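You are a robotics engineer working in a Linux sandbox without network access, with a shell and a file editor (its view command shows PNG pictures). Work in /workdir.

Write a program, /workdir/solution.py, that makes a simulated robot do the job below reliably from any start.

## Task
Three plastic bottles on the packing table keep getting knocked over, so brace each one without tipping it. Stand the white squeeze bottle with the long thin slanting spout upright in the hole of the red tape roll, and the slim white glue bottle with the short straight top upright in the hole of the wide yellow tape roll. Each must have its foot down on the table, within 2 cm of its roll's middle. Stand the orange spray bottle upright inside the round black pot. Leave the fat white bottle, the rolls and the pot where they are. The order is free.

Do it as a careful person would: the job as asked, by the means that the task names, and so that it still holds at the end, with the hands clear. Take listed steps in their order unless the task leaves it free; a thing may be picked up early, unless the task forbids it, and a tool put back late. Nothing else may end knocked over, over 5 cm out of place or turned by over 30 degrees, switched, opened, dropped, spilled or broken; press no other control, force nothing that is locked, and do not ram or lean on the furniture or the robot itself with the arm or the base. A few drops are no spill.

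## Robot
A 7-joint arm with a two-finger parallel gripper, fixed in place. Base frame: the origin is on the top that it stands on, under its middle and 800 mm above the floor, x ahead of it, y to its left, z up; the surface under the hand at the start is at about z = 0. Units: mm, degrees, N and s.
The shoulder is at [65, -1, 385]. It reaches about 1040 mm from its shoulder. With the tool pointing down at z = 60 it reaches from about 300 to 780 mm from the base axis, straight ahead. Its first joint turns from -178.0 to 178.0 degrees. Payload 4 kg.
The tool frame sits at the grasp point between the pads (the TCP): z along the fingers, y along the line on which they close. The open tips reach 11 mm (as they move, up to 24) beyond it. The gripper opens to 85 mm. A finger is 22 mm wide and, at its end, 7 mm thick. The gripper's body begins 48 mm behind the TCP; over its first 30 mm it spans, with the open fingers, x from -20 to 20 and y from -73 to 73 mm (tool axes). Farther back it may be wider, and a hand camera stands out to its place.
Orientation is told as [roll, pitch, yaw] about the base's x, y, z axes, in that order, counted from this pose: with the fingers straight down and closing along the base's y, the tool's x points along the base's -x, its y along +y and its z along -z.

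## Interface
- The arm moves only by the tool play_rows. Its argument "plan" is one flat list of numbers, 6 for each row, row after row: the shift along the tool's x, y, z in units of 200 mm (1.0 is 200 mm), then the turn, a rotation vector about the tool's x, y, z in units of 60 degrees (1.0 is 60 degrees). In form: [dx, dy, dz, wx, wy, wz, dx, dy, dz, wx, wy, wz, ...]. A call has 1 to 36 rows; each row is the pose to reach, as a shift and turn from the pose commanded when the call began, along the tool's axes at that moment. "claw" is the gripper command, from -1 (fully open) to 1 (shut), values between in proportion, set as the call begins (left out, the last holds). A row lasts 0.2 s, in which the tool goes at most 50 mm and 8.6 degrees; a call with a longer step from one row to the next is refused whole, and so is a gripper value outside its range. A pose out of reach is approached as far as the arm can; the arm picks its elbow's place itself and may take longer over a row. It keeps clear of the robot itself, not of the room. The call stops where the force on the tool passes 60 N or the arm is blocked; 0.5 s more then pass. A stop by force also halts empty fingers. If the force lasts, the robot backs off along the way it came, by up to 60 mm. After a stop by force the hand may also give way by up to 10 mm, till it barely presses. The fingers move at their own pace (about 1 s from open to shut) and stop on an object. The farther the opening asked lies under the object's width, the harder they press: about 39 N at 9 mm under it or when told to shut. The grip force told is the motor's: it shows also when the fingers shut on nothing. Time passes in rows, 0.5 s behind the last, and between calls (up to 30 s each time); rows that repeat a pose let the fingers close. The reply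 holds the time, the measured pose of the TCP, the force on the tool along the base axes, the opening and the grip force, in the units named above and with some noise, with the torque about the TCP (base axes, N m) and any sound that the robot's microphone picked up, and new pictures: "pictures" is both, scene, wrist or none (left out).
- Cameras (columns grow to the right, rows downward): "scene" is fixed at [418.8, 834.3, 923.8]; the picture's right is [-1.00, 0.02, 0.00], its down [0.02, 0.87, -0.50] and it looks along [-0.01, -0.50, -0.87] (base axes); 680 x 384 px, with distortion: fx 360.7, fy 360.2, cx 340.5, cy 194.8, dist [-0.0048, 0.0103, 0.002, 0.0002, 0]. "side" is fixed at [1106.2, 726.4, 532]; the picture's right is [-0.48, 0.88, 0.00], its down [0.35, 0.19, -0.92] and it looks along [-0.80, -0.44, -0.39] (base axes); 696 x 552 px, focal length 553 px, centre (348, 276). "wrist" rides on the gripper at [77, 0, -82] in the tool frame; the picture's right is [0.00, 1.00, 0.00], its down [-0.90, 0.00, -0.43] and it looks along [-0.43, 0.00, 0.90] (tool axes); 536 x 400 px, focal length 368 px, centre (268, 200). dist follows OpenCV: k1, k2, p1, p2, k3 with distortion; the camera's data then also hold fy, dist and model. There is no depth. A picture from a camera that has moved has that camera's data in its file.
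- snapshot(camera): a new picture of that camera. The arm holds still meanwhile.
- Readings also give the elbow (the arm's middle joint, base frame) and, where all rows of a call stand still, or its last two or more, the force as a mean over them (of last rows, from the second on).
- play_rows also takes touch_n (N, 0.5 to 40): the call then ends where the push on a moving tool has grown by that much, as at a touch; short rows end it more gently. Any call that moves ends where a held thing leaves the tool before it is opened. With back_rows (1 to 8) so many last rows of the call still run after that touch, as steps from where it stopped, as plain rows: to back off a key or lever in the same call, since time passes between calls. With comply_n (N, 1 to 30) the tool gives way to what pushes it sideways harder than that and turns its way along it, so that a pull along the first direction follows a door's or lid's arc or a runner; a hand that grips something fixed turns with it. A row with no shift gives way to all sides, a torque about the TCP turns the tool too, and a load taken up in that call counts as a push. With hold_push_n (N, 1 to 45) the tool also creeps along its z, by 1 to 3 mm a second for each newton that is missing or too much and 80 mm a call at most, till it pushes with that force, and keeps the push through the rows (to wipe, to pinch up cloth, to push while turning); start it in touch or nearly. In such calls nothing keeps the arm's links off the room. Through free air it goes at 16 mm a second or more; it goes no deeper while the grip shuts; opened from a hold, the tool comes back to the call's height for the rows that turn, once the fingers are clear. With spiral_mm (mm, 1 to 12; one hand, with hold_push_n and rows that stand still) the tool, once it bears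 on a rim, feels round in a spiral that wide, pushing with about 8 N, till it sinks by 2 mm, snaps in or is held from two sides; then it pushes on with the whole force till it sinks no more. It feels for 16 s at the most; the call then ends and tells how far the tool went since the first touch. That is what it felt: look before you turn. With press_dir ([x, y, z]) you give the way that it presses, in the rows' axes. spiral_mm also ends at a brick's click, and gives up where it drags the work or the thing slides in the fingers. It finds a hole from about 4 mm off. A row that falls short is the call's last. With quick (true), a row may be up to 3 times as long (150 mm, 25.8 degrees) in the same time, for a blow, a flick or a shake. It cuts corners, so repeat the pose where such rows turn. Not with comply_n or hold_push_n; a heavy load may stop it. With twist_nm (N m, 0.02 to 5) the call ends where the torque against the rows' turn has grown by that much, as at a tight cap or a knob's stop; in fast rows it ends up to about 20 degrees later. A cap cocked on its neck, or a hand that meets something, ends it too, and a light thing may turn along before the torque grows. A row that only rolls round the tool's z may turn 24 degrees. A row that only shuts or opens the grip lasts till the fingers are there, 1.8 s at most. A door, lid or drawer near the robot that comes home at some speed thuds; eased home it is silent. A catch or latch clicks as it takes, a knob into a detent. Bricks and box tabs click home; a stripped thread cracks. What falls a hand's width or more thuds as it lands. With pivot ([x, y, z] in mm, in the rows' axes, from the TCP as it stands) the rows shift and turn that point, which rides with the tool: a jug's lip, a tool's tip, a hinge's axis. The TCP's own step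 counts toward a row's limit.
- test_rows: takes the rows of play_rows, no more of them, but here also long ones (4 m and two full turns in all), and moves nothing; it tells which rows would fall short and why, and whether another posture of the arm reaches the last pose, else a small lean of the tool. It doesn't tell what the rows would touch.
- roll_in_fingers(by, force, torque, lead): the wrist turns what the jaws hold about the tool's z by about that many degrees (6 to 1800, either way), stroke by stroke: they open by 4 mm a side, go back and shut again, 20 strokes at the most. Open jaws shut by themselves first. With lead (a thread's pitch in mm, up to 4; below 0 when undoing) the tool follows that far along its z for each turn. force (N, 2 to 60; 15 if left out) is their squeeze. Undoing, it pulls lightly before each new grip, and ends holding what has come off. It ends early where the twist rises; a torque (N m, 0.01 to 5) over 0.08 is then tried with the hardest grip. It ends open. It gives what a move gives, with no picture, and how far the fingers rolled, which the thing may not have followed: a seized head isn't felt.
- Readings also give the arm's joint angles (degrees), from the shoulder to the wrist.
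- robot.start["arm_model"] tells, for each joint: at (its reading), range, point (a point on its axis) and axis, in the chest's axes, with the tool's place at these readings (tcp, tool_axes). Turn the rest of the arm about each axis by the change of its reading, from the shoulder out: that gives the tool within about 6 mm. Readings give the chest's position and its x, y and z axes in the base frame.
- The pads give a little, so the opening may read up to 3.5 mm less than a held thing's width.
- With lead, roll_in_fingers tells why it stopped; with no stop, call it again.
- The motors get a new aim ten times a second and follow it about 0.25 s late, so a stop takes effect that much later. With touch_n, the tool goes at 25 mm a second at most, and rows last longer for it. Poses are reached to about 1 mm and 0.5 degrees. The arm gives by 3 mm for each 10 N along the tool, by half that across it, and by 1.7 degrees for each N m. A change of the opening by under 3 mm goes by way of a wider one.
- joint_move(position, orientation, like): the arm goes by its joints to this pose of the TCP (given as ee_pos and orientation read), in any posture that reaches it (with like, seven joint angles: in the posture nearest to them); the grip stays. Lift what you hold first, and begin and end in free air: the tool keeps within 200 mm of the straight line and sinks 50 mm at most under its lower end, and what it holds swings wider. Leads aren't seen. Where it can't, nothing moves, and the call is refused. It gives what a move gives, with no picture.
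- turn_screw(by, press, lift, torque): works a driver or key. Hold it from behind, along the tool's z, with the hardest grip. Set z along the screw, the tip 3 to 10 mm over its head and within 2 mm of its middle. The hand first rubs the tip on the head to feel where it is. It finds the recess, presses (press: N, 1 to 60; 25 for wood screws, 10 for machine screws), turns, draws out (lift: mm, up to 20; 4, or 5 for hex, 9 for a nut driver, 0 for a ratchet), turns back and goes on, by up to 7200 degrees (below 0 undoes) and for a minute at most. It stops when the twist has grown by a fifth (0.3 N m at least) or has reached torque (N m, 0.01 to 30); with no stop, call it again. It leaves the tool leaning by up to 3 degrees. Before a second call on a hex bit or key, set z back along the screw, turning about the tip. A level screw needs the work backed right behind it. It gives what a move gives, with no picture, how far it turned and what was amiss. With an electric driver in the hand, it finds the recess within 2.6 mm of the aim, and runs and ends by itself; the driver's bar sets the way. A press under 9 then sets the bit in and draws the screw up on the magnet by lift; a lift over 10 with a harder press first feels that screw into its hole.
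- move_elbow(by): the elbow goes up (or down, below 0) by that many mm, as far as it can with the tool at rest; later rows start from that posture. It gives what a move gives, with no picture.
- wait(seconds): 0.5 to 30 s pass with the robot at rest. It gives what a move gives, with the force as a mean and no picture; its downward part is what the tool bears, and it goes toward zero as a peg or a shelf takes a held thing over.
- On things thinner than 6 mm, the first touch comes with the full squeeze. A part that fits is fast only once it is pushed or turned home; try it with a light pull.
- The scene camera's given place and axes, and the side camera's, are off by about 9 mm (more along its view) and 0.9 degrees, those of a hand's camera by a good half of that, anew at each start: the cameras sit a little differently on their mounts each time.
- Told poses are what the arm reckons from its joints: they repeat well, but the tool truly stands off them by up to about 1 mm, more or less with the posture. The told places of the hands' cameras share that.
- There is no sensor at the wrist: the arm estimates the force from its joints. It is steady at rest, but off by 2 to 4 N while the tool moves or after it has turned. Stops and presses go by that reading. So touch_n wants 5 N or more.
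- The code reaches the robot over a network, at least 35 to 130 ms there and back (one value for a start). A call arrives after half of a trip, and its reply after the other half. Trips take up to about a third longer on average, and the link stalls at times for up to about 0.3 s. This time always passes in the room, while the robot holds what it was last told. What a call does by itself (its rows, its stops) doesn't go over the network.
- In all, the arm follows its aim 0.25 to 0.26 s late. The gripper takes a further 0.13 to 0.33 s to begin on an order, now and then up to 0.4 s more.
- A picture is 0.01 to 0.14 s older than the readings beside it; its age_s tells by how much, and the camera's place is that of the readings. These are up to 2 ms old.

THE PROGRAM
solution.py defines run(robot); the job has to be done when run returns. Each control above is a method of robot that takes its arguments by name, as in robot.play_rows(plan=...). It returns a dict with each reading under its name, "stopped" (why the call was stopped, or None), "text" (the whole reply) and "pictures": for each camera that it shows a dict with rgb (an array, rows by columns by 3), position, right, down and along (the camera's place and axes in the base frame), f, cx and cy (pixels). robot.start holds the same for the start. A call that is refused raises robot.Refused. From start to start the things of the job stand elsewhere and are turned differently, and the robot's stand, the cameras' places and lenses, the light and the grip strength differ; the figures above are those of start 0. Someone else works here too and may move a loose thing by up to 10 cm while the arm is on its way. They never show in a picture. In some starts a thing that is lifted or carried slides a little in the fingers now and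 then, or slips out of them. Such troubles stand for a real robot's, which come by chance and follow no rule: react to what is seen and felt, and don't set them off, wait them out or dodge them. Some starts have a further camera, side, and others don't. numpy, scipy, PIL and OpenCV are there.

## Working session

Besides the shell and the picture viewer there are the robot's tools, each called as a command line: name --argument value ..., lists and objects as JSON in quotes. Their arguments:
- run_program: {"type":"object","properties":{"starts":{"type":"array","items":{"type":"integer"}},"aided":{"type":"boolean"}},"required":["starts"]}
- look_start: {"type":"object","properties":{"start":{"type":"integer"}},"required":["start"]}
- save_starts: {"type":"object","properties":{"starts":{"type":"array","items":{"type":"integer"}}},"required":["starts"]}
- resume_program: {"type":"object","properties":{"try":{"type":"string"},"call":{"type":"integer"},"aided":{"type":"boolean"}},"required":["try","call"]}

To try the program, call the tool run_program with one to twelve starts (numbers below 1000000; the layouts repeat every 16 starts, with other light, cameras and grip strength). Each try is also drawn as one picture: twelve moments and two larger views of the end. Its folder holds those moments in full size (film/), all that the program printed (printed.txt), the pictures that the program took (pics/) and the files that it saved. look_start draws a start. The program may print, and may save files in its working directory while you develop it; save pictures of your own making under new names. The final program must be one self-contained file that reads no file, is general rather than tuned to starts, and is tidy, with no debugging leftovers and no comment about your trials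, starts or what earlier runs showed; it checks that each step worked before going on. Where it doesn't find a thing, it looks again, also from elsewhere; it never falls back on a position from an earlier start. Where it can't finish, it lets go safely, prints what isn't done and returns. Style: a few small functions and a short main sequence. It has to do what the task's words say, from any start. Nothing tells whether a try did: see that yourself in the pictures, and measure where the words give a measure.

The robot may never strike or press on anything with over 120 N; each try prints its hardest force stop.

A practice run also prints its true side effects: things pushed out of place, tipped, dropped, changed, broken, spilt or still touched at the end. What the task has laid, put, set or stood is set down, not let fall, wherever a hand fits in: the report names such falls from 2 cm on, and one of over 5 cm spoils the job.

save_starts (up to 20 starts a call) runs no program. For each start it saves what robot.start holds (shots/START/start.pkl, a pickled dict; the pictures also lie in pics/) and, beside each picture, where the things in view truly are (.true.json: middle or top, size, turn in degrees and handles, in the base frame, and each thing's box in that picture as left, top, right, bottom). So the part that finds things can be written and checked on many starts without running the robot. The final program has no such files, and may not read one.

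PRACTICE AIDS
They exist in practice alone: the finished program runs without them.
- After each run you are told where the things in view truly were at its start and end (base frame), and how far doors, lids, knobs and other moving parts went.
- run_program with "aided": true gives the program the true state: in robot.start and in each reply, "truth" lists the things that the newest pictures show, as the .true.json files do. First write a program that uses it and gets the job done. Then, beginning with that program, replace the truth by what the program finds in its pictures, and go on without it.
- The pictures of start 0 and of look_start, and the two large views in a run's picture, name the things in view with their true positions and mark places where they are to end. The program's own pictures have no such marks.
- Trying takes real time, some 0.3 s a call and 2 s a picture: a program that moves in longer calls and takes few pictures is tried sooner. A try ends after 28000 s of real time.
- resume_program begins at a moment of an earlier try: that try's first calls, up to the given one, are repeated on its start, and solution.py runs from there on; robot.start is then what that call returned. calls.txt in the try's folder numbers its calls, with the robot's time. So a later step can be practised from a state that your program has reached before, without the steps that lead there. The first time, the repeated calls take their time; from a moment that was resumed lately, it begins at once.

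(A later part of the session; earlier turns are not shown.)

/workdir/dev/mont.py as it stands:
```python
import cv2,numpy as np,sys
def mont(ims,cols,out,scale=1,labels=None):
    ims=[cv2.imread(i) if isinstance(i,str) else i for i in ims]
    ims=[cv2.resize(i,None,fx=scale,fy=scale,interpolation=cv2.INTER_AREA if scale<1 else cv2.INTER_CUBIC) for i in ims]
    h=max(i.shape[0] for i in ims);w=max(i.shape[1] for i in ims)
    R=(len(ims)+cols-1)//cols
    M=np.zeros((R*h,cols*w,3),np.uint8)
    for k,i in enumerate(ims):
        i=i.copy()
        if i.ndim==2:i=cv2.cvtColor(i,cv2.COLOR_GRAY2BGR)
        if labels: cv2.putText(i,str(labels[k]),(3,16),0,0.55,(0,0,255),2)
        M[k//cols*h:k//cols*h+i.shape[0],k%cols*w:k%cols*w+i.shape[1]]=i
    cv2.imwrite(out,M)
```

```bash
cd /workdir/dev; ls -la; cat p1_shapes.py p2_see.py
```

```text
total 148
drwxr-xr-x 2 agent agent  4096 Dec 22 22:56 .
drwxr-xr-x 8 agent agent  4096 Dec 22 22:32 ..
-rw-r--r-- 1 agent agent  8181 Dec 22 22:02 aided.py
-rw-r--r-- 1 agent agent  3835 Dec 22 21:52 base.py
-rw-r--r-- 1 agent agent  4612 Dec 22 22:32 exp1.py
-rw-r--r-- 1 agent agent   848 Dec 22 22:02 held.sh
-rw-r--r-- 1 agent agent 11345 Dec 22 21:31 lay.py
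-rw-r--r-- 1 agent agent  2642 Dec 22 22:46 lib.py
-rw-r--r-- 1 agent agent   672 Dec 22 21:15 mont.py
-rw-r--r-- 1 agent agent  1946 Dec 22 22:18 mounts.pkl
-rw-r--r-- 1 agent agent  5976 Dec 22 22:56 p1_shapes.py
-rw-r--r-- 1 agent agent 10823 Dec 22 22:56 p2_see.py
-rw-r--r-- 1 agent agent  9262 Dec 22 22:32 p3_plan.py
-rw-r--r-- 1 agent agent  3437 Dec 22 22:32 p4_arm.py
-rw-r--r-- 1 agent agent   397 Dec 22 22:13 t1.py
-rw-r--r-- 1 agent agent  1774 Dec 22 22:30 t10.py
-rw-r--r-- 1 agent agent   811 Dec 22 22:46 t11.py
-rw-r--r-- 1 agent agent   246 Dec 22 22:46 t12.py
-rw-r--r-- 1 agent agent  1327 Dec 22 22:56 t13.py
-rw-r--r-- 1 agent agent  1376 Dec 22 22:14 t2.py
-rw-r--r-- 1 agent agent   379 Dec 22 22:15 t3.py
-rw-r--r-- 1 agent agent   481 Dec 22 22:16 t4.py
-rw-r--r-- 1 agent agent  1054 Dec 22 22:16 t5.py
-rw-r--r-- 1 agent agent   759 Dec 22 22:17 t6.py
-rw-r--r-- 1 agent agent  2040 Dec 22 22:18 t7.py
-rw-r--r-- 1 agent agent  1374 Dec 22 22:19 t8.py
-rw-r--r-- 1 agent agent  1271 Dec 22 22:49 t9.py
-rw-r--r-- 1 agent agent  1392 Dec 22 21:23 util.py
"""Stand three bottles upright in their holders: two tape rolls and a pot.

Things are found by fitting their outlines to pictures of the wrist camera.
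A thing's place is [x, y, z, yaw] of the middle of its foot; the tool's pose is
(position, axes). Units are mm and degrees; pixels are complex numbers.
"""
from collections import namedtuple
from contextlib import suppress
from functools import cached_property

import cv2
import numpy as np
from scipy import ndimage
from scipy.spatial.transform import Rotation, Slerp


# ---------------------------------------------------------------- shapes

def ring(z, radius, across=None):
    angle = np.linspace(0, 2 * np.pi, 32, endpoint=False)
    return np.c_[radius * np.cos(angle), (across or radius) * np.sin(angle), np.full(32, z)]


def lathe(*rings):
    """Convex parts between successive rings (z, radius[, radius across])."""
    return [np.vstack([ring(*low), ring(*high)]) for low, high in zip(rings, rings[1:])]


def slab(half, *corners):
    """A convex part with these (x, z) corners, reaching `half` to either side."""
    return [np.array([(x, y, z) for x, z in corners for y in (-half, half)], float)]


def box(xs, ys, zs):
    return [np.array([(x, y, z) for x in xs for y in ys for z in zs], float)]


SHAPES = {
    "squeeze bottle": lathe((0, 28), (84, 28), (110, 13), (116, 13)) + lathe((116, 16), (130, 16))
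    + slab(2.5, (-3, 130), (3, 130), (3, 162), (-3, 164))
    + slab(2.5, (3, 162), (-3, 164), (20, 179), (21, 173))
    + slab(2.5, (20, 179), (21, 173), (68, 183), (67, 188)),
    "glue bottle": lathe((0, 30), (98, 30), (116, 12), (135, 12)),
    "spray bottle": lathe((0, 41, 26), (80, 41, 26), (140, 13.5), (163, 13.5))
    + lathe((163, 16.5), (180, 16.5))
    + slab(6, (37, 156), (45, 156), (46, 172), (39, 200), (30, 200))
    + slab(11, (44, 201), (44, 224), (-27, 222), (-41, 190), (-36, 180))
    + box((44, 58), (-8, 8), (207, 223)),
    "squeeze body": lathe((0, 28), (84, 28), (108, 15), (130, 16)),
    "spray body": lathe((0, 33), (80, 33), (140, 14), (180, 16)),
    "fat bottle": lathe((0, 47), (128, 47), (165, 19), (172, 19)) + lathe((172, 22), (190, 22)),
    "red roll": lathe((0, 49.3), (48, 49.3)),
    "yellow roll": lathe((0, 54.6), (50, 54.6)),
    "pot": lathe((0, 53), (100, 64)),
    "coder": box((-108, -8), (-25, 25), (0, 25)) + box((-90, -45), (-20, 20), (25, 105))
    + box((-105, -12), (-24, 24), (105, 203)) + box((-12, 110), (-20, 20), (110, 150)),
    "tray": [part for side in (-1, 1) for k in range(-2, 2) for part in
             box((123 * side, 135 * side), (100 * k, 100 * k + 100), (0, 115))
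             + box((67.5 * k, 67.5 * k + 67.5), (188 * side, 200 * side), (0, 115))],
    "stand": [box((x, x + 30), (-140, 200), [105])[0] for x in range(-80, 130, 30)]
    + [ring(z, 35)[::4] + (-58, 167, 0) for z in range(100, 700, 20)]
    + [ring(z, 60)[::4] + (60, 0, 0) for z in range(100, 460, 20)],
}
PADS = [box((-10.6, 9.2), (42.4 * side, 50.4 * side), (-24, 10.3))[0] for side in (-1, 1)]
WHITE, DARK, RED, ORANGE, YELLOW, BLUE, OTHER, ANY = 1, 2, 4, 8, 16, 32, 64, 127
COLOURS = {"red roll": RED, "yellow roll": YELLOW, "pot": DARK, "spray bottle": ORANGE,
           "spray body": ORANGE, "coder": DARK, "tray": BLUE}
# Above these heights lies the part that tells a bottle from others and shows how it is turned.
TOPS = {"squeeze bottle": 140, "spray bottle": 183}
# Round stand-ins, for a first search that need not try every turn.
ROUGH = {"squeeze bottle": "squeeze body", "spray bottle": "spray body"}


def filled(parts):
    """Points about 6 mm apart on all lines between the corners of each part."""
    lines = [np.linspace(part[:, None], part[None], int(np.ptp(part, axis=0).max() / 4) + 2)
             for part in parts]
    points = np.vstack([line.reshape(-1, 3) for line in lines])
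    return points[np.unique((points / 6).round() @ (1, 1e3, 1e6), return_index=True)[1]]


CLOUDS = {name: filled(parts) for name, parts in SHAPES.items()}


def turned(vector):
    return cv2.Rodrigues(np.radians(vector))[0]


def placed(points, place):
    return points @ turned((0, 0, place[3])).T + place[:3]


def cloud(things, without=()):
    return np.vstack([placed(CLOUDS[name], place) for name, place in things.items()
                      if name not in without])


def grid(*ranges):
    return np.stack(np.meshgrid(*ranges, indexing="ij"), axis=-1).astype(float)


CELL = 10
TABLE = grid(np.arange(-400, 1200, CELL), np.arange(-1000, 1200, CELL), [0])[:, :, 0]


def cell(points):
    index = np.round((points[..., :2] - TABLE[0, 0, :2]) / CELL).astype(int)
    return tuple(index[..., k].clip(0, TABLE.shape[k] - 1) for k in (0, 1))


def relief(points):
    """Height of the highest point over each cell of the table."""
    heights = np.zeros(TABLE.shape[:2])
    np.maximum.at(heights, cell(points), points[:, 2])
    return heights


def hand_links(opening):
    """One half of hand and wrist in tool axes, as rounded bars.

    Each row is: y and z of one end, y and z of the other, radius, least and greatest x.
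    """
    y = opening / 2
    z = np.sqrt(57.5 ** 2 - (y - 5.5) ** 2) - 44
    knuckle = 1.25 * z - 87.6
    return np.array([
        [y + 3.5, z + 8, y + 3.5, z - 26, 3.5, -11, 11], [y + 9, z - 5, y + 9, z - 30, 4.5, -9, 9],
        [y + 8, z - 30, y + 26, z - 40, 6, -14, 14], [y + 26, z - 40, 62, knuckle, 6, -14, 14],
        [y + 8, z - 33, 13, -78, 6.5, -20, 20], [62, knuckle, 30, -84, 7, -14, 14],
        [0, -68, 10, -85, 20, -20, 20], [0, -95, 22, -90, 18, -22, 22],
        [0, -103, 5, -103, 19, -58, 0], [0, -103, 5, -103, 19, 62, 98],
        [0, -120, 1, -120, 14, 0, 70], [0, -130, 0, -280, 38, -38, 38],
        [0, -300, 0, -320, 50, -48, 48]])


def hand_parts(links):
    return [np.vstack([box((x0, x1), (side * y - r, side * y + r), (z - r, z + r))[0]
                       for y, z in ((y0, z0), (y1, z1))])
            for y0, z0, y1, z1, r, x0, x1 in links for side in (-1, 1)]


# ---------------------------------------------------------------- seeing

def colour_classes(rgb):
    hue, saturation, value = cv2.split(cv2.cvtColor(rgb, cv2.COLOR_RGB2HSV))
    chroma = saturation * value
    tests = {RED: ((hue < 11) | (hue > 340)) & (saturation > 0.4) & (chroma > 30),
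             ORANGE: (hue < 42) & (saturation > 0.55) & (chroma > 40),
             YELLOW: (hue > 38) & (hue < 72) & (saturation > 0.27) & (chroma > 25),
             BLUE: (hue > 190) & (hue < 245) & (saturation > 0.5) & (chroma > 25),
             WHITE: (saturation < 0.27) & (value > 105),
             DARK: (value <= 105) & ((chroma < 9) | (abs(hue - 140) > 50))}
    return np.select(list(tests.values()), list(tests), OTHER).astype(np.uint8)


def tint(name, points):
    """The colours that a thing may have at these points."""
    return np.where(points[:, 2] > TOPS.get(name, np.inf), ANY, COLOURS.get(name, WHITE))


def read(image, pixels):
    rows, columns = image.shape[:2]
    return image[pixels.imag.clip(0, rows - 1).astype(int), pixels.real.clip(0, columns - 1).astype(int)]


class View:
    """A wrist picture. `mount` corrects the camera's told place: a shift and a turn."""

    def __init__(self, picture, tool, opening, mount):
        self.picture, self.tool, self.opening, self.mount = picture, tool, opening, mount
        self.told = np.column_stack([picture[key] for key in ("right", "down", "along")])
        rgb = cv2.GaussianBlur(picture["rgb"].astype(np.float32), (0, 0), 0.8)
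        down, right = np.gradient(rgb, axis=(0, 1))
        self.slope = right + 1j * down
        doubled, energy = (self.slope ** 2).mean(2), (abs(self.slope) ** 2).mean(2)
        self.edges = ndimage.gaussian_filter(doubled, 1.5) / (ndimage.gaussian_filter(energy, 1.5) + 3)
        self.colours = np.pad(colour_classes(rgb)[2:-2, 2:-2], 2)

    @cached_property
    def usable(self):
        """The pixels that the fingers do not hide."""
        fingers = self.silhouette(self.on_tool(hand_parts(hand_links(self.opening)[:5])))[0]
        return (self.colours > 0) & (cv2.dilate(fingers, np.ones((9, 9))) == 0)

    def on_tool(self, parts):
        return [self.tool[0] + part @ self.tool[1].T for part in parts]

    def local(self, points):
        origin = self.picture["position"] + self.told @ self.mount[:3]
        return (points - origin) @ (self.told @ turned(self.mount[3:]))

    def project(self, points):
        x, y, z = np.moveaxis(self.local(points), -1, 0)
        return (x + 1j * y) * (self.picture["f"] / z.clip(1)) + complex(self.picture["cx"], self.picture["cy"])

    def silhouette(self, parts):
        """The mask that the parts cover, and the corners round each part in turn."""
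        mask, hulls = np.zeros_like(self.colours), []
        for part in parts:
            if self.local(part)[:, 2].min() > 10:
                pixels = self.project(part).view(float).reshape(-1, 2)
                hull = cv2.convexHull(pixels.astype(np.float32), returnPoints=False)[:, 0]
                cv2.fillConvexPoly(mask, pixels[hull].astype(np.int32), 1)
                hulls.append(part[np.r_[hull, hull[0]]])
        return mask, hulls

    def outline(self, parts, spacing=5):
        """Points on the outline of the parts, and its outward normals in the picture."""
        mask, hulls = self.silhouette(parts)
        points, normals = [np.zeros((0, 3))], [np.zeros(0, complex)]
        for hull in hulls:
            way = np.r_[0, np.linalg.norm(np.diff(hull, axis=0), axis=1).cumsum()]
            marks = np.arange(spacing / 2, way[-1], spacing)
            points.append(np.column_stack([np.interp(marks, way, axis) for axis in hull.T]))
            sides = np.diff(self.project(hull))[np.searchsorted(way, marks) - 1]
            normals.append(-1j * sides / abs(sides))
        points, normals = np.vstack(points), np.concatenate(normals)
        outer = read(mask * (self.colours > 0), self.project(points) + 2 * normals) == 0
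        return points[outer], normals[outer]

    def visible_outline(self, name, place, heights):
        """The outline of a thing, less what lies behind the relief `heights`."""
        points, normals = self.outline([placed(part, place) for part in SHAPES[name]], 12 if name == "tray" else 5)
        rays = np.linspace(points, self.picture["position"], 70)[2:]
        seen = (heights[cell(rays)] <= rays[..., 2]).all(0)
        return points[seen], normals[seen]

    def shows(self, point, margin):
        x, y, z = self.local(point)
        half = np.array([self.picture["cx"], self.picture["cy"]]) * z / self.picture["f"]
        return z > 0 and (np.abs([x, y]) < half + margin).all()

    def agreement(self, pixels, normals, colour):
        """Up to 1 where an edge runs along the outline with this colour inside it."""
        along = (read(self.edges, pixels) * normals.conj() ** 2).real
        return along * (read(self.colours, pixels - 2 * normals) & colour > 0)

    def nearest_edges(self, points, normals, colour, reach):
        """The likeliest edge within `reach` pixels across the outline, and a weight for it."""
        steps = np.arange(-reach, reach + 0.1, 0.5)
        pixels = self.project(points)[:, None] + steps * normals[:, None]
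        at = [pixels.imag - 0.5, pixels.real - 0.5]
        slopes = np.array([ndimage.map_coordinates(self.slope[..., k], at, order=1) for k in range(3)])
        strength = np.linalg.norm((slopes * normals.conj()[:, None]).real, axis=0)
        strength = ndimage.gaussian_filter1d(strength, 1, axis=1)
        merit = strength / (strength + 4) * np.exp(-(steps / reach) ** 2)
        merit *= strength == ndimage.maximum_filter1d(strength, 3, axis=1, mode="constant", cval=1e3)
        merit *= read(self.colours, pixels - 1.5 * normals[:, None]) & np.c_[colour] > 0
        return pixels[np.arange(len(pixels)), merit.argmax(1)], merit.max(1)


def likeness(views, name, place, heights, shifts=np.zeros((1, 3))):
    """How well the pictures show the thing at `place` plus each shift, from 0 to 1."""
    total, count = np.zeros((len(shifts), 2)), np.array([60, 20])
    for view in views:
        if view.shows(place[:3] + (0, 0, 60), 150):
            points, normals = view.visible_outline(name, place, heights)
            pixels = view.project(points + shifts[:, None])
            usable = read(view.usable, pixels)
            body_or_top = np.eye(2)[1 * (points[:, 2] > TOPS.get(name, np.inf))]
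            total += view.agreement(pixels, normals, tint(name, points)) * usable @ body_or_top
            count = count + usable @ body_or_top
    body, top = (total / count).clip(0).T
    return np.sqrt(body * top) if name in TOPS else body


def best_around(views, name, places, heights, reach, step):
    """The best (likeness, place) within reach of each place, best first."""
    line = np.arange(-reach, reach + 1, step)
    shifts, found = grid(line, line, [0]).reshape(-1, 3), []
    for place in places:
        values = likeness(views, name, place, heights, shifts)
        found.append((values.max(), place + np.r_[shifts[values.argmax()], 0]))
    return sorted(found, key=lambda pair: -pair[0])


def coloured_spots(views, name, spots):
    """The spots that have the thing's colour nearby in most of the pictures."""
    line = np.arange(-48, 49, 12)
    probes = spots[:, None] + grid(line, line, [45]).reshape(-1, 3)
    seen = np.array([read(view.colours * view.usable, view.project(probes)) for view in views])
    votes = (seen == COLOURS.get(name, WHITE)).sum(0)
    return spots[(votes > 0.5 * (seen > 0).sum(0)).any(1)]


def search(views, things, name, spots):
    """Likely (likeness, place) pairs for a thing within 50 mm of the spots, best first."""
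    heights = relief(cloud(things, [name]))
    yaws = np.arange(0, 360, 12) if name in (*TOPS, "coder", "tray") else [0]
    rough = ROUGH.get(name, name)
    coarse = [np.r_[spot, yaw] for spot in coloured_spots(views, name, spots) for yaw in (yaws if rough == name else [0])]
    found = []
    for _, place in best_around(views, rough, coarse, heights * 0, 49, 7)[:6]:
        turns = yaws if rough != name else place[3] + np.array([0, -4, 4])[:len(yaws)]
        found.append(best_around(views, name, [np.r_[place[:3], yaw] for yaw in turns], heights, 15, 3)[0])
    return sorted(found, key=lambda pair: -pair[0])


def robust_step(residuals, values, spread):
    """One Gauss-Newton step on `values` (changed in place) that discounts outliers."""
    errors, weights = residuals()
    slopes = []
    for array, k in values:
        array[k] += 0.01
        slopes.append((residuals()[0] - errors) / 0.01)
        array[k] -= 0.01
    slopes, step = np.array(slopes), np.zeros(len(values))
    for _ in range(8):
        weighted = slopes * weights / (1 + ((errors + step @ slopes) / spread) ** 2)
        step = -np.linalg.solve(weighted @ slopes.T + 0.1 * np.eye(len(step)), weighted @ errors)
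    for (array, k), change in zip(values, step):
        array[k] += change


def refine(views, things, names, calibrate=False):
    """Draw the things' outlines onto the pictures' edges; if asked, also by moving the camera."""
    values = [(things[name], k) for name in names for k in (0, 1, 3)]
    values += [(views[0].mount, k) for k in range(6) if calibrate]
    heights = {name: relief(cloud(things, [name])) for name in names}
    for reach in (7, 5, 3, 3):
        matches = []
        for view in views:
            for name in names:
                points, normals = view.visible_outline(name, things[name], heights[name])
                pixels, weights = view.nearest_edges(points, normals, tint(name, points), reach)
                own = placed(points - things[name][:3], np.r_[0, 0, 0, -things[name][3]])
                matches.append((view, own, things[name], normals, pixels, weights * read(view.usable, pixels)))
            if calibrate:
                points, normals = view.outline(view.on_tool(PADS))
                matches.append((view, points, np.zeros(4), normals, *view.nearest_edges(points, normals, ANY, reach)))

        def residuals():
            return np.hstack([[((view.project(placed(own, place)) - pixels) * normals.conj()).real, weights]
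                              for view, own, place, normals, pixels, weights in matches if weights.any()])
        robust_step(residuals, values, reach / 4)


def locate_camera(views):
    """Shift the camera until the open fingers lie where the pictures show them."""
    line = np.arange(-15, 16)
    shifts, total = grid(line, line, line).reshape(-1, 3), 0
    for view in views:
        points, normals = view.outline(view.on_tool(PADS), 4)
        total = total + view.agreement(view.project(points - (shifts @ view.told.T)[:, None]), normals, ANY).sum(1)
    views[0].mount[:3] += shifts[total.argmax()]
```

```bash
cd /workdir/dev; cat p3_plan.py p4_arm.py
```

```text
# ---------------------------------------------------------------- planning

SHOULDER = np.array([60.0, 0, 385])
UPPER_ARM, FOREARM, HAND = 420.8, 314.4, 309.5
UP = np.array([0, 0, 1.0])
BACK_OFF, TRAVEL_HEIGHT = 90, 370

# Where the fingers hold a bottle: height over its foot, how far beyond the TCP its axis
# lies, opening on the way in and out, width held, and the tool's lean from the vertical.
Hold = namedtuple("Hold", "height depth opening width tilt")
HOLDS = {
    "squeeze bottle": [Hold(125, 14, 48, 31, tilt) for tilt in (45, 55, 64, 67, 70)],
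    "glue bottle": [Hold(76, 5, 85, 59, tilt) for tilt in (45, 52, 59, 66, 73)],
    "spray bottle": [Hold(206, depth, 85, 22, tilt) for tilt in (30, 42, 54, 66, 76) for depth in (6, 16)],
}
# How far a bottle may slide down and still be in the hand.
SAG = {"squeeze bottle": 55, "glue bottle": 18, "spray bottle": 18}


def azimuth(points):
    return np.degrees(np.arctan2(points[..., 1], points[..., 0] - SHOULDER[0]))


def apart(a, b):
    return np.linalg.norm(a[..., :2] - b[..., :2], axis=-1)


def wrapped(angle, period=360):
    return (angle + period / 2) % period - period / 2


def tool_axes(heading, tilt):
    """The tool leans from straight down toward `heading`, with the camera on top."""
    turn = Rotation.from_rotvec(np.multiply.outer(heading, UP), degrees=True).as_matrix()
    return turn @ turned((0, -tilt, 0)) * (1, -1, -1)


def holding(foot, heading, hold):
    """The tool's pose when it holds a bottle whose foot is there."""
    axes = tool_axes(heading, hold.tilt)
    return foot[..., :3] + hold.height * UP - hold.depth * axes[..., 2], axes


def backed(pose, distance=BACK_OFF):
    return pose[0] - distance * pose[1][:, 2], pose[1]


def raised(pose):
    return np.r_[pose[0][:2], max(pose[0][2], TRAVEL_HEIGHT)], pose[1]


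def posture(position, axes):
    """Joint angles with the elbow up, and whether they are comfortably within range."""
    wrist = position - HAND * axes[..., 2]
    out, up = apart(wrist, SHOULDER), wrist[..., 2] - SHOULDER[2]
    span = np.hypot(out, up).clip(200, 730)
    elbow = np.degrees(np.arccos((span ** 2 - UPPER_ARM ** 2 - FOREARM ** 2) / (2 * UPPER_ARM * FOREARM)))
    lean = np.degrees(np.arctan2(out, up) - np.arcsin(FOREARM * np.sin(np.radians(elbow)) / span))
    forearm = Rotation.from_euler("yz", np.stack([lean + elbow, azimuth(wrist)], -1), degrees=True)
    roll, bend, spin = (forearm.inv() * Rotation.from_matrix(axes * (-1, -1, 1))).as_euler("ZYZ", degrees=True).T
    joints = np.stack([azimuth(wrist), lean, 0 * lean, elbow, -roll, bend, -spin], -1)
    return joints, (out > 275) & (span < 722) & (abs(azimuth(wrist)) < 103) & (bend < 110)


def clearance(points, pose, opening):
    """The least distance from the hand to the points, up to 30 mm."""
    local = (points - pose[0]) @ pose[1]
    local[:, 1] = abs(local[:, 1])
    local = local[(local[:, 0] > -90) & (local[:, 1] < 105) & (local[:, 2] < 55)]
    links = hand_links(opening)[:, None]
    offset, bar = local[:, 1:] - links[..., :2], links[..., 2:4] - links[..., :2]
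    share = ((offset * bar).sum(-1) / (bar * bar).sum(-1)).clip(0, 1)
    beside = np.linalg.norm(offset - share[..., None] * bar, axis=-1) - links[..., 4]
    over = np.maximum(links[..., 5] - local[:, 0], local[:, 0] - links[..., 6])
    return np.hypot(beside.clip(0), over.clip(0)).min(initial=30)


def best_heading(obstacles, name, place, hold, swung=None):
    """(cost, heading) of the hand's best way to a bottle at this place.

    A swing is a heading counted from the azimuth. With `swung`, the hand already holds
    the bottle at that swing and is to leave it there.
    """
    picking = swung is None
    obstacles = obstacles[(obstacles[:, 2] > hold.height - 60) & (apart(obstacles, place) < 500)]
    options = [(np.inf, 0)]
    for swing in range(-135, 136, 3 if picking else 9):
        heading = azimuth(place) + swing
        pose = holding(place, heading, hold)
        askew = abs(wrapped(heading - place[3], 180)) if picking and name == "spray bottle" else 0
        if askew > 55 or not all(posture(*p)[1] for p in (pose, backed(pose), raised(backed(pose)))):
            continue
        way = [backed(pose, distance) for distance in (0, 20, 50, BACK_OFF)]
        above = [(p + rise * UP, axes) for p, axes in way[::3] for rise in (35, 70)]
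        room = min(clearance(obstacles, p, hold.opening) for p in way + above)
        own = min(clearance(placed(CLOUDS[name], place), p, hold.opening) for p in way) if picking else 30
        if room > 2 and own > 1:
            options.append((60 / room + 25 / own + abs(swing - (swung or 0) / 2) / 60 + (askew / 15) ** 2, heading))
    return min(options)


def plan_grasp(things, name, goal):
    """The hold and the two headings that leave the hand most room, or None."""
    obstacles, plans = cloud(things, [name]), []
    for hold in HOLDS[name]:
        pick_cost, pick = best_heading(obstacles, name, things[name], hold)
        put_cost, put = best_heading(obstacles, name, goal, hold, pick - azimuth(things[name]))
        plans.append((pick_cost + put_cost + hold.tilt / 30 + hold.depth / 8, hold, pick, put))
    cost, *plan = min(plans)
    return plan if cost < np.inf else None


def underside(name, hold):
    """The lowest points of hand and bottle together, from the bottle's foot at heading 0."""
    position, axes = holding(np.zeros(3), 0, hold)
    hand = position + filled(hand_parts(hand_links(hold.width))) @ axes.T
    points = np.vstack([hand] + [placed(CLOUDS[name], np.r_[0, 0, -SAG[name], yaw]) for yaw in (0, 180)])
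    points = points[points[:, 2].argsort()]
    return points[np.unique((points[:, :2] / 20).round(), axis=0, return_index=True)[1]]


def cheapest_path(costs, start, end):
    """Indices of the cheapest way through a three-dimensional array of costs."""
    steps = grid(*[(-1, 0, 1)] * 3).astype(int)
    lengths = np.linalg.norm(steps, axis=-1)
    costs = np.pad(costs, 1, constant_values=1e9)
    total, before = np.full(costs.shape, 1e9), None
    total[tuple(end + 1)] = 0
    while not np.array_equal(total, before):
        total, before = np.minimum(total, ndimage.grey_erosion(total, structure=-lengths) + costs), total
    path = [start + 1]
    while total[tuple(path[-1])] > 0:
        options = path[-1] + steps.reshape(-1, 3)
        path.append(options[(total[tuple(options.T)] + lengths.ravel()).argmin()])
    return np.array(path) - 1


def plan_route(heights, bare, name, hold, start, end):
    """Poses that carry a bottle from start to end, both [x, y, z, heading] of the foot.

    The way stays low and over bare table where it can, and rises over the rest.
    """
    ends = np.array([[*p[:2], wrapped(p[3] - azimuth(p))] for p in (start, end)])
    pitch = np.array([20, 20, 12])
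    low, high = np.r_[ends[:, :2].min(0) - 200, -156], np.r_[ends[:, :2].max(0) + 200, 168]
    states = grid(*map(np.arange, low, high, pitch))
    feet, swings = states.reshape(-1, 3) * (1, 1, 0), states[..., 2].ravel()
    headings = azimuth(feet) + swings
    turns = Rotation.from_rotvec(np.outer(headings, UP), degrees=True).as_matrix()
    heights = ndimage.maximum_filter(heights, 5)
    lift = np.full(len(feet), CLOUDS[name][:, 2].max() - hold.height + 32)
    for point in underside(name, hold):
        lift = np.maximum(lift, heights[cell(feet + turns @ point)] - point[2] + 15)
    joints, reachable = posture(*holding(feet + np.outer(lift, UP), headings, hold))
    costs = 4 * ~bare[cell(feet)] + lift / 100 + (joints[:, 5] < 20) + 500 * (~reachable | (lift > 290))
    path = cheapest_path(costs.reshape(states.shape[:3]), *np.round((ends - low) / pitch).astype(int))
    lift = lift.reshape(states.shape[:3])[tuple(np.pad(path, ((1, 1), (0, 0)), "edge").T)]
    way = np.vstack([ends[0], ndimage.gaussian_filter1d(low + path * pitch, 0.8, axis=0), ends[1]])
    feet = np.c_[way[:, :2], ndimage.grey_dilation(lift, structure=[-60, -30, 0, 0, 0, -30, -60])]
    return list(zip(*holding(feet, azimuth(feet) + way[:, 2], hold)))


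def wrist_for(poses):
    """Joint angles for the first pose that leave the wrist most travel for the others."""
    joints = posture(*map(np.array, zip(*poses)))[0]
    rolls = np.unwrap(joints[:, [4, 6]], period=180, axis=0) - joints[0, [4, 6]]
    flipped = wrapped(joints[0] * (1, 1, 1, 1, 1, -1, 1) + (0, 0, 0, 0, 180, 0, 180))
    return min(joints[0], flipped, key=lambda first: abs(first[[4, 6]] + rolls).max())


def lookout(bearing, swing=0, tilt=45):
    """A high pose that overlooks the table toward this azimuth."""
    axes = tool_axes(bearing + swing, tilt)
    return placed(np.array([310 + abs(swing), 0, 385]), np.r_[SHOULDER, bearing]) + HAND * axes[:, 2], axes


def viewpoint(point, swing):
    """A pose above all things that looks at the point, from about this swing."""
    poses = []
    for heading, tilt in grid(azimuth(point) + swing * np.array([1, 1.4, 0.7, 0.4, 0]), (40, 50, 60, 70)).reshape(-1, 2):
        axes = tool_axes(heading, tilt)
        camera, sight = axes @ (77, 0, -82), axes @ (-0.36, 0, 0.93)
        poses.append((point - camera + sight * (TRAVEL_HEIGHT + camera[2] - point[2]) / sight[2], axes))
    return max(poses, key=lambda pose: posture(*pose)[1])


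# ---------------------------------------------------------------- the arm

class Trouble(Exception):
    """A step did not work."""


class Arm:
    def __init__(self, robot):
        self.robot, self.reading, self.mount = robot, robot.start, np.zeros(6)

    @property
    def pose(self):
        turn = Rotation.from_euler("xyz", self.reading["orientation"], degrees=True)
        return np.array(self.reading["ee_pos"]), turn.as_matrix() * (-1, 1, -1)

    @property
    def opening(self):
        return self.reading["gripper_width"]

    def is_at(self, pose):
        return np.linalg.norm(self.pose[0] - pose[0]) < 8 and np.linalg.norm(self.pose[1] - pose[1]) < 0.07

    def play(self, poses, step, **options):
        """Go through the poses at `step` mm a row, till the end or a stop."""
        positions, axes = map(np.array, zip(self.pose, *poses))
        turns = Rotation.from_matrix(axes)
        spans = np.maximum(np.linalg.norm(np.diff(positions, axis=0), axis=1) / step,
                           np.degrees((turns[:-1].inv() * turns[1:]).magnitude()) / 7)
        clock = np.r_[0, np.cumsum(spans + 0.01)]
        ticks = np.linspace(0, clock[-1], int(clock[-1]) + 2)[1:]
        for batch in np.array_split(ticks, len(ticks) // 36 + 1):
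            here, facing = self.pose
            shifts = (np.column_stack([np.interp(batch, clock, axis) for axis in positions.T]) - here) @ facing
            twists = (Rotation.from_matrix(facing.T) * Slerp(clock, turns)(batch)).as_rotvec(degrees=True)
            self.reading = self.robot.play_rows(plan=np.c_[shifts / 200, twists / 60].ravel().tolist(), **options)
            if self.reading["stopped"]:
                break

    def move(self, poses, step=35, **options):
        self.play(poses, step, **options)
        if not self.is_at(poses[-1]):
            raise Trouble(f"the hand did not arrive ({self.reading['stopped'] or 'out of reach'})")

    def rise(self):
        if self.pose[0][2] < TRAVEL_HEIGHT - 10:
            self.play([raised(self.pose)], 35)

    def jump(self, pose, onward=()):
        angles = Rotation.from_matrix(pose[1] * (-1, 1, -1)).as_euler("xyz", degrees=True)
        self.reading = self.robot.joint_move(position=pose[0].tolist(), orientation=angles.tolist(),
                                             like=wrist_for([pose, *onward]).tolist())

    def travel(self, pose, onward=()):
        """Take the empty hand over all things to a high pose, ready for the poses `onward`."""
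        self.rise()
        try:
            self.jump(pose, onward)
        except self.robot.Refused:
            self.jump(lookout(azimuth((self.pose[0] + pose[0]) / 2)))
            self.jump(pose, onward)
        if not self.is_at(pose):
            raise Trouble("the hand did not arrive")

    def grip(self, opening):
        self.reading = self.robot.play_rows(plan=[0] * 6, claw=1 - 2 * opening / 85)

    def look(self):
        picture = self.robot.snapshot(camera="wrist")["pictures"]["wrist"]
        return View(picture, self.pose, self.opening, self.mount)

    def look_from(self, poses):
        """Views from those of the poses that the arm gets to."""
        views = []
        for pose in poses:
            with suppress(Trouble, self.robot.Refused):
                self.travel(pose)
                if self.opening < 83:
                    self.grip(85)
                views.append(self.look())
        return views
```

```bash
cd /workdir/dev; cat exp1.py lib.py; ls /workdir /workdir/runs 2>/dev/null
```

```text
import pickle
JOBS={"squeeze bottle":"red roll","spray bottle":"pot","glue bottle":"yellow roll"}
TN={'wash bottle':'squeeze bottle','glue bottle':'glue bottle','small spray bottle':'spray bottle','tape roll':'red roll','roll of packing tape':'yellow roll','slop pot':'pot','hand coder':'coder','alcohol bottle':'fat bottle','sorting tray':'tray'}
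W={'stand':np.zeros(4)}; RAW={}; LOG=[]; F=open('full.txt','w')
class Spy:
    def __init__(s,r): s.r=r; s.start=r.start; s.Refused=r.Refused; s.now=r.start; s.tag='survey'; s.note(r.start)
    def note(s,r):
        t=r.get('truth') or []
        for t in (t.get('things',[]) if isinstance(t,dict) else t):
            if t['name'] in TN and 'centre' in t:
                k=TN[t['name']]; y=t['yaw']+{'sq':180,'sp':180,'co':90}.get(k[:2],0); RAW[k]=t
                W[k]=np.r_[placed(np.array([-{'sq':20,'sp':8.5}.get(k[:2],0),0,0]),np.r_[t['centre'][:2],t['foot_top_z'][0],y]),y]
    def __getattr__(s,n):
        def f(**k):
            try: r=getattr(s.r,n)(**k)
            except s.Refused as e: print('REFUSED',n,np.round(k.get('like',0)),s.now['joint angles'],str(e)[:60]); raise
            if n=='snapshot':
                s.note(r); LOG.append(dict(pic=r['pictures']['wrist'],now=s.now,tag=s.tag,W=dict(W),raw=dict(RAW)))
            else:
                s.now=r; print(n,*[r[k] for k in('time_s','ee_pos','joint angles','ft_force','gripper_width','finger_force','stopped')],{k:v for k,v in r.items() if k not in s.start},file=F,flush=True)
            return r
        return f
def run(robot):
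    spy=Spy(robot); arm=Arm(spy)
    try: work(arm,spy)
    except Exception as e: print('ERR',repr(e))
    pickle.dump(LOG,open('log.pkl','wb'))
def work(arm,spy):
    arm.look_from([lookout(b,s,22) for b,s in zip(range(90,-46,-27),(-60,60)*3)]+[lookout(b) for b in range(-45,91,27)])
    todo=list(JOBS)
    def see(tag): spy.tag=n+' '+tag; arm.look()
    def held(tag):
        t=RAW[n]; p,R=arm.pose; h=np.degrees(np.arctan2(R[0,1],-R[1,1]))
        print(' ',tag,'w',arm.opening,'ctr',placed(t['centre']-p,np.r_[0,0,0,-h]).round(),'tilt',t['tilt'],'yaw',round(wrapped(W[n][3]-h)),'z',W[n][2])
    for attempt in range(8):
        if not todo: break
        n=todo[0]; h=JOBS[n]
        for x in (h,n):
            spy.tag=x+' look'; arm.look_from([viewpoint(W[x][:3]+60*UP,s) for s in(-60,60)])
        if RAW[n]['tilt']>20: print('LYING',n); todo.pop(0); continue
        goal=W[h]+[0,0,4*(h=='pot'),0]
        plan=plan_grasp(W,n,goal)
        if not plan: print('NOPLAN',n); todo.append(todo.pop(0)); continue
        hold,pick,put=plan; H=relief(cloud(W,[n]))
        u=placed(TABLE-W['tray'][:3],np.r_[0,0,0,-W['tray'][3]])
        bare=ndimage.distance_transform_edt((H==0)&(u[...,1]>-230))>5
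        route=plan_route(H,bare,n,hold,np.r_[W[n][:3],pick],np.r_[goal[:3],put])
        at=holding(W[n],pick,hold); print(n,hold.tilt,hold.depth,round(pick-azimuth(W[n])),round(put-azimuth(goal)),'rel',round(wrapped(W[n][3]-pick)))
        arm.travel(raised(backed(at)),[backed(at),at]+route)
        arm.move([backed(at)],claw=1-2*hold.opening/85); see('pre')
        arm.move([at],15); arm.grip(47 if n[0]=='g' else 0); see('held'); held('grip'); t0=arm.reading['time_s']
        arm.play(route,30); see('over'); held('over %.1fs %s %s'%(arm.reading['time_s']-t0,arm.is_at(route[-1]),arm.reading['stopped']))
        if abs(arm.opening-hold.width)<6 and arm.is_at(route[-1]):
            arm.move([holding(goal[:3]+(CLOUDS[h][:,2].max()+18)*UP,put,hold)],25)
            arm.play([holding(goal[:3]-8*UP,put,hold)],10,touch_n=7); see('down'); held('down')
            todo.pop(0)
        elif 2<arm.opening<12:
            bare=ndimage.distance_transform_edt(bare)>3; spots=TABLE[::3,::3][bare[::3,::3]]; hang=Hold(165,5,48,6,hold.tilt+20)
            for spot in spots[apart(spots,arm.pose[0]).argsort()]:
                c,hd=best_heading(cloud(W,[n]),n,np.r_[spot,0],hang._replace(height=130),put-azimuth(goal))
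                if c<5: break
            arm.move(plan_route(H,bare,n,hold,np.r_[goal[:3],put],np.r_[spot,hd]),30)
            arm.move([holding(spot+30*UP,hd,hang)],10); see('hang'); held('turned')
            arm.play([holding(spot-30*UP,hd,hang)],10,touch_n=6); see('hang'); held('touch')
            arm.grip(48); see('hang'); held('open')
            arm.play([holding(spot-35*UP,hd,hang)],10); see('hang'); held('lower')
        arm.grip(hold.opening); arm.play([backed(arm.pose)],15); see('back')
        print('  end',(W[n]-W[h])[:3].round(),RAW[n]['tilt'],(W[h]-goal)[:2].round(),'q',np.round(arm.reading['joint angles']))
import sys,time,pickle,glob
from mont import mont
for f in sorted(glob.glob('/workdir/dev/p[0-9]_*.py')): exec(compile(open(f).read(),f,'exec'))
NM={'wash':'squeeze bottle','glue':'glue bottle','spray':'spray bottle','red':'red roll','yellow':'yellow roll','pot':'pot','coder':'coder','fat':'fat bottle','tray':'tray'}
def tpose(r): return np.array(r["ee_pos"]), Rotation.from_euler("xyz", r["orientation"], degrees=True).as_matrix() @ np.diag([-1.,1,-1])
def oldlog(run):
    L=pickle.load(open(run,'rb')); mount=np.zeros(6); out=[]
    for l in L:
        if 'W' in l:
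            v=View(l['pictures']['wrist'],tpose(l['now']),l['now']['gripper_width'],mount); v.tag=l['tag']
            v.T={NM[k]:np.r_[p,y] for k,(p,y) in l['W'].items()}; v.T['coder'][3]+=90; v.T['stand']=np.zeros(4)
            if not out or v.tag!='survey' or np.linalg.norm(out[-1].tool[0]-v.tool[0])>5: out.append(v)
    return out
def draw(v,things,k=1,pads=False):
    im=cv2.resize(v.picture['rgb'][...,::-1],None,fx=k,fy=k,interpolation=cv2.INTER_CUBIC)
    P=[v.visible_outline(n,p,relief(cloud(things,[n])))[0] for n,p in things.items()]
    if pads: P.append(v.outline(v.on_tool(PADS),2)[0])
    for u in v.project(np.vstack(P)):
        if abs(u)<3000: cv2.circle(im,(int(u.real*k),int(u.imag*k)),1 if k>1 else 0,(255,0,255) if read(v.usable,np.array([u]))[0] else (0,255,0),-1)
    return im
TN={'wash bottle':'squeeze bottle','glue bottle':'glue bottle','small spray bottle':'spray bottle','tape roll':'red roll','roll of packing tape':'yellow roll','slop pot':'pot','hand coder':'coder','alcohol bottle':'fat bottle','sorting tray':'tray'}
def from_truth(T):
    W={}
    for n,t in T.items():
        if n in TN and 'centre' in t:
            k=TN[n]; y=t['yaw']+{'sq':180,'sp':180,'co':90}.get(k[:2],0)
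            W[k]=np.r_[placed(np.array([-{'sq':20,'sp':8.5}.get(k[:2],0),0,0]),np.r_[t['centre'][:2],t['foot_top_z'][0],y]),y]
    return W
def layout(i):
    from lay import LAY
    W=from_truth(LAY[i]); w=W['squeeze bottle']-[0,0,0,185]
    W['fat bottle']=np.r_[placed(np.array([35,-92,0]),w),0]; W['tray']=np.r_[placed(np.array([109,-96,-8]),w),w[3]-135]; W['stand']=np.zeros(4)
    return W
def newlog(run,tags=None):
    mount=np.zeros(6); out=[]
    for l in pickle.load(open(run+'/log.pkl','rb')):
        if tags and l['tag'] not in tags: continue
        v=View(l['pic'],tpose(l['now']),l['now']['gripper_width'],mount); v.tag=l['tag']; v.T=l.get('W'); v.raw=l.get('raw'); out.append(v)
    return out
PAL=np.zeros((128,3),np.uint8); PAL[[1,2,4,8,16,32,64]]=[(255,255,255),(40,40,40),(0,0,255),(0,140,255),(0,255,255),(255,0,0),(0,140,0)]
/workdir:
dev
pics
runs
shots
solution.py
start0
v

/workdir/runs:
002_start0
004_start0
004_start1
004_start3
005_start3
006_start0
007_start0
007_start1
007_start2
007_start3
007_start4
007_start5
008_start0
008_start1
008_start10
008_start12
008_start13
008_start14
008_start15
008_start5
008_start6
008_start8
008_start9
009_start0
009_start1
009_start11
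009_start12
009_start14
009_start2
009_start3
009_start4
009_start5
009_start7
009_start8
009_start9
```

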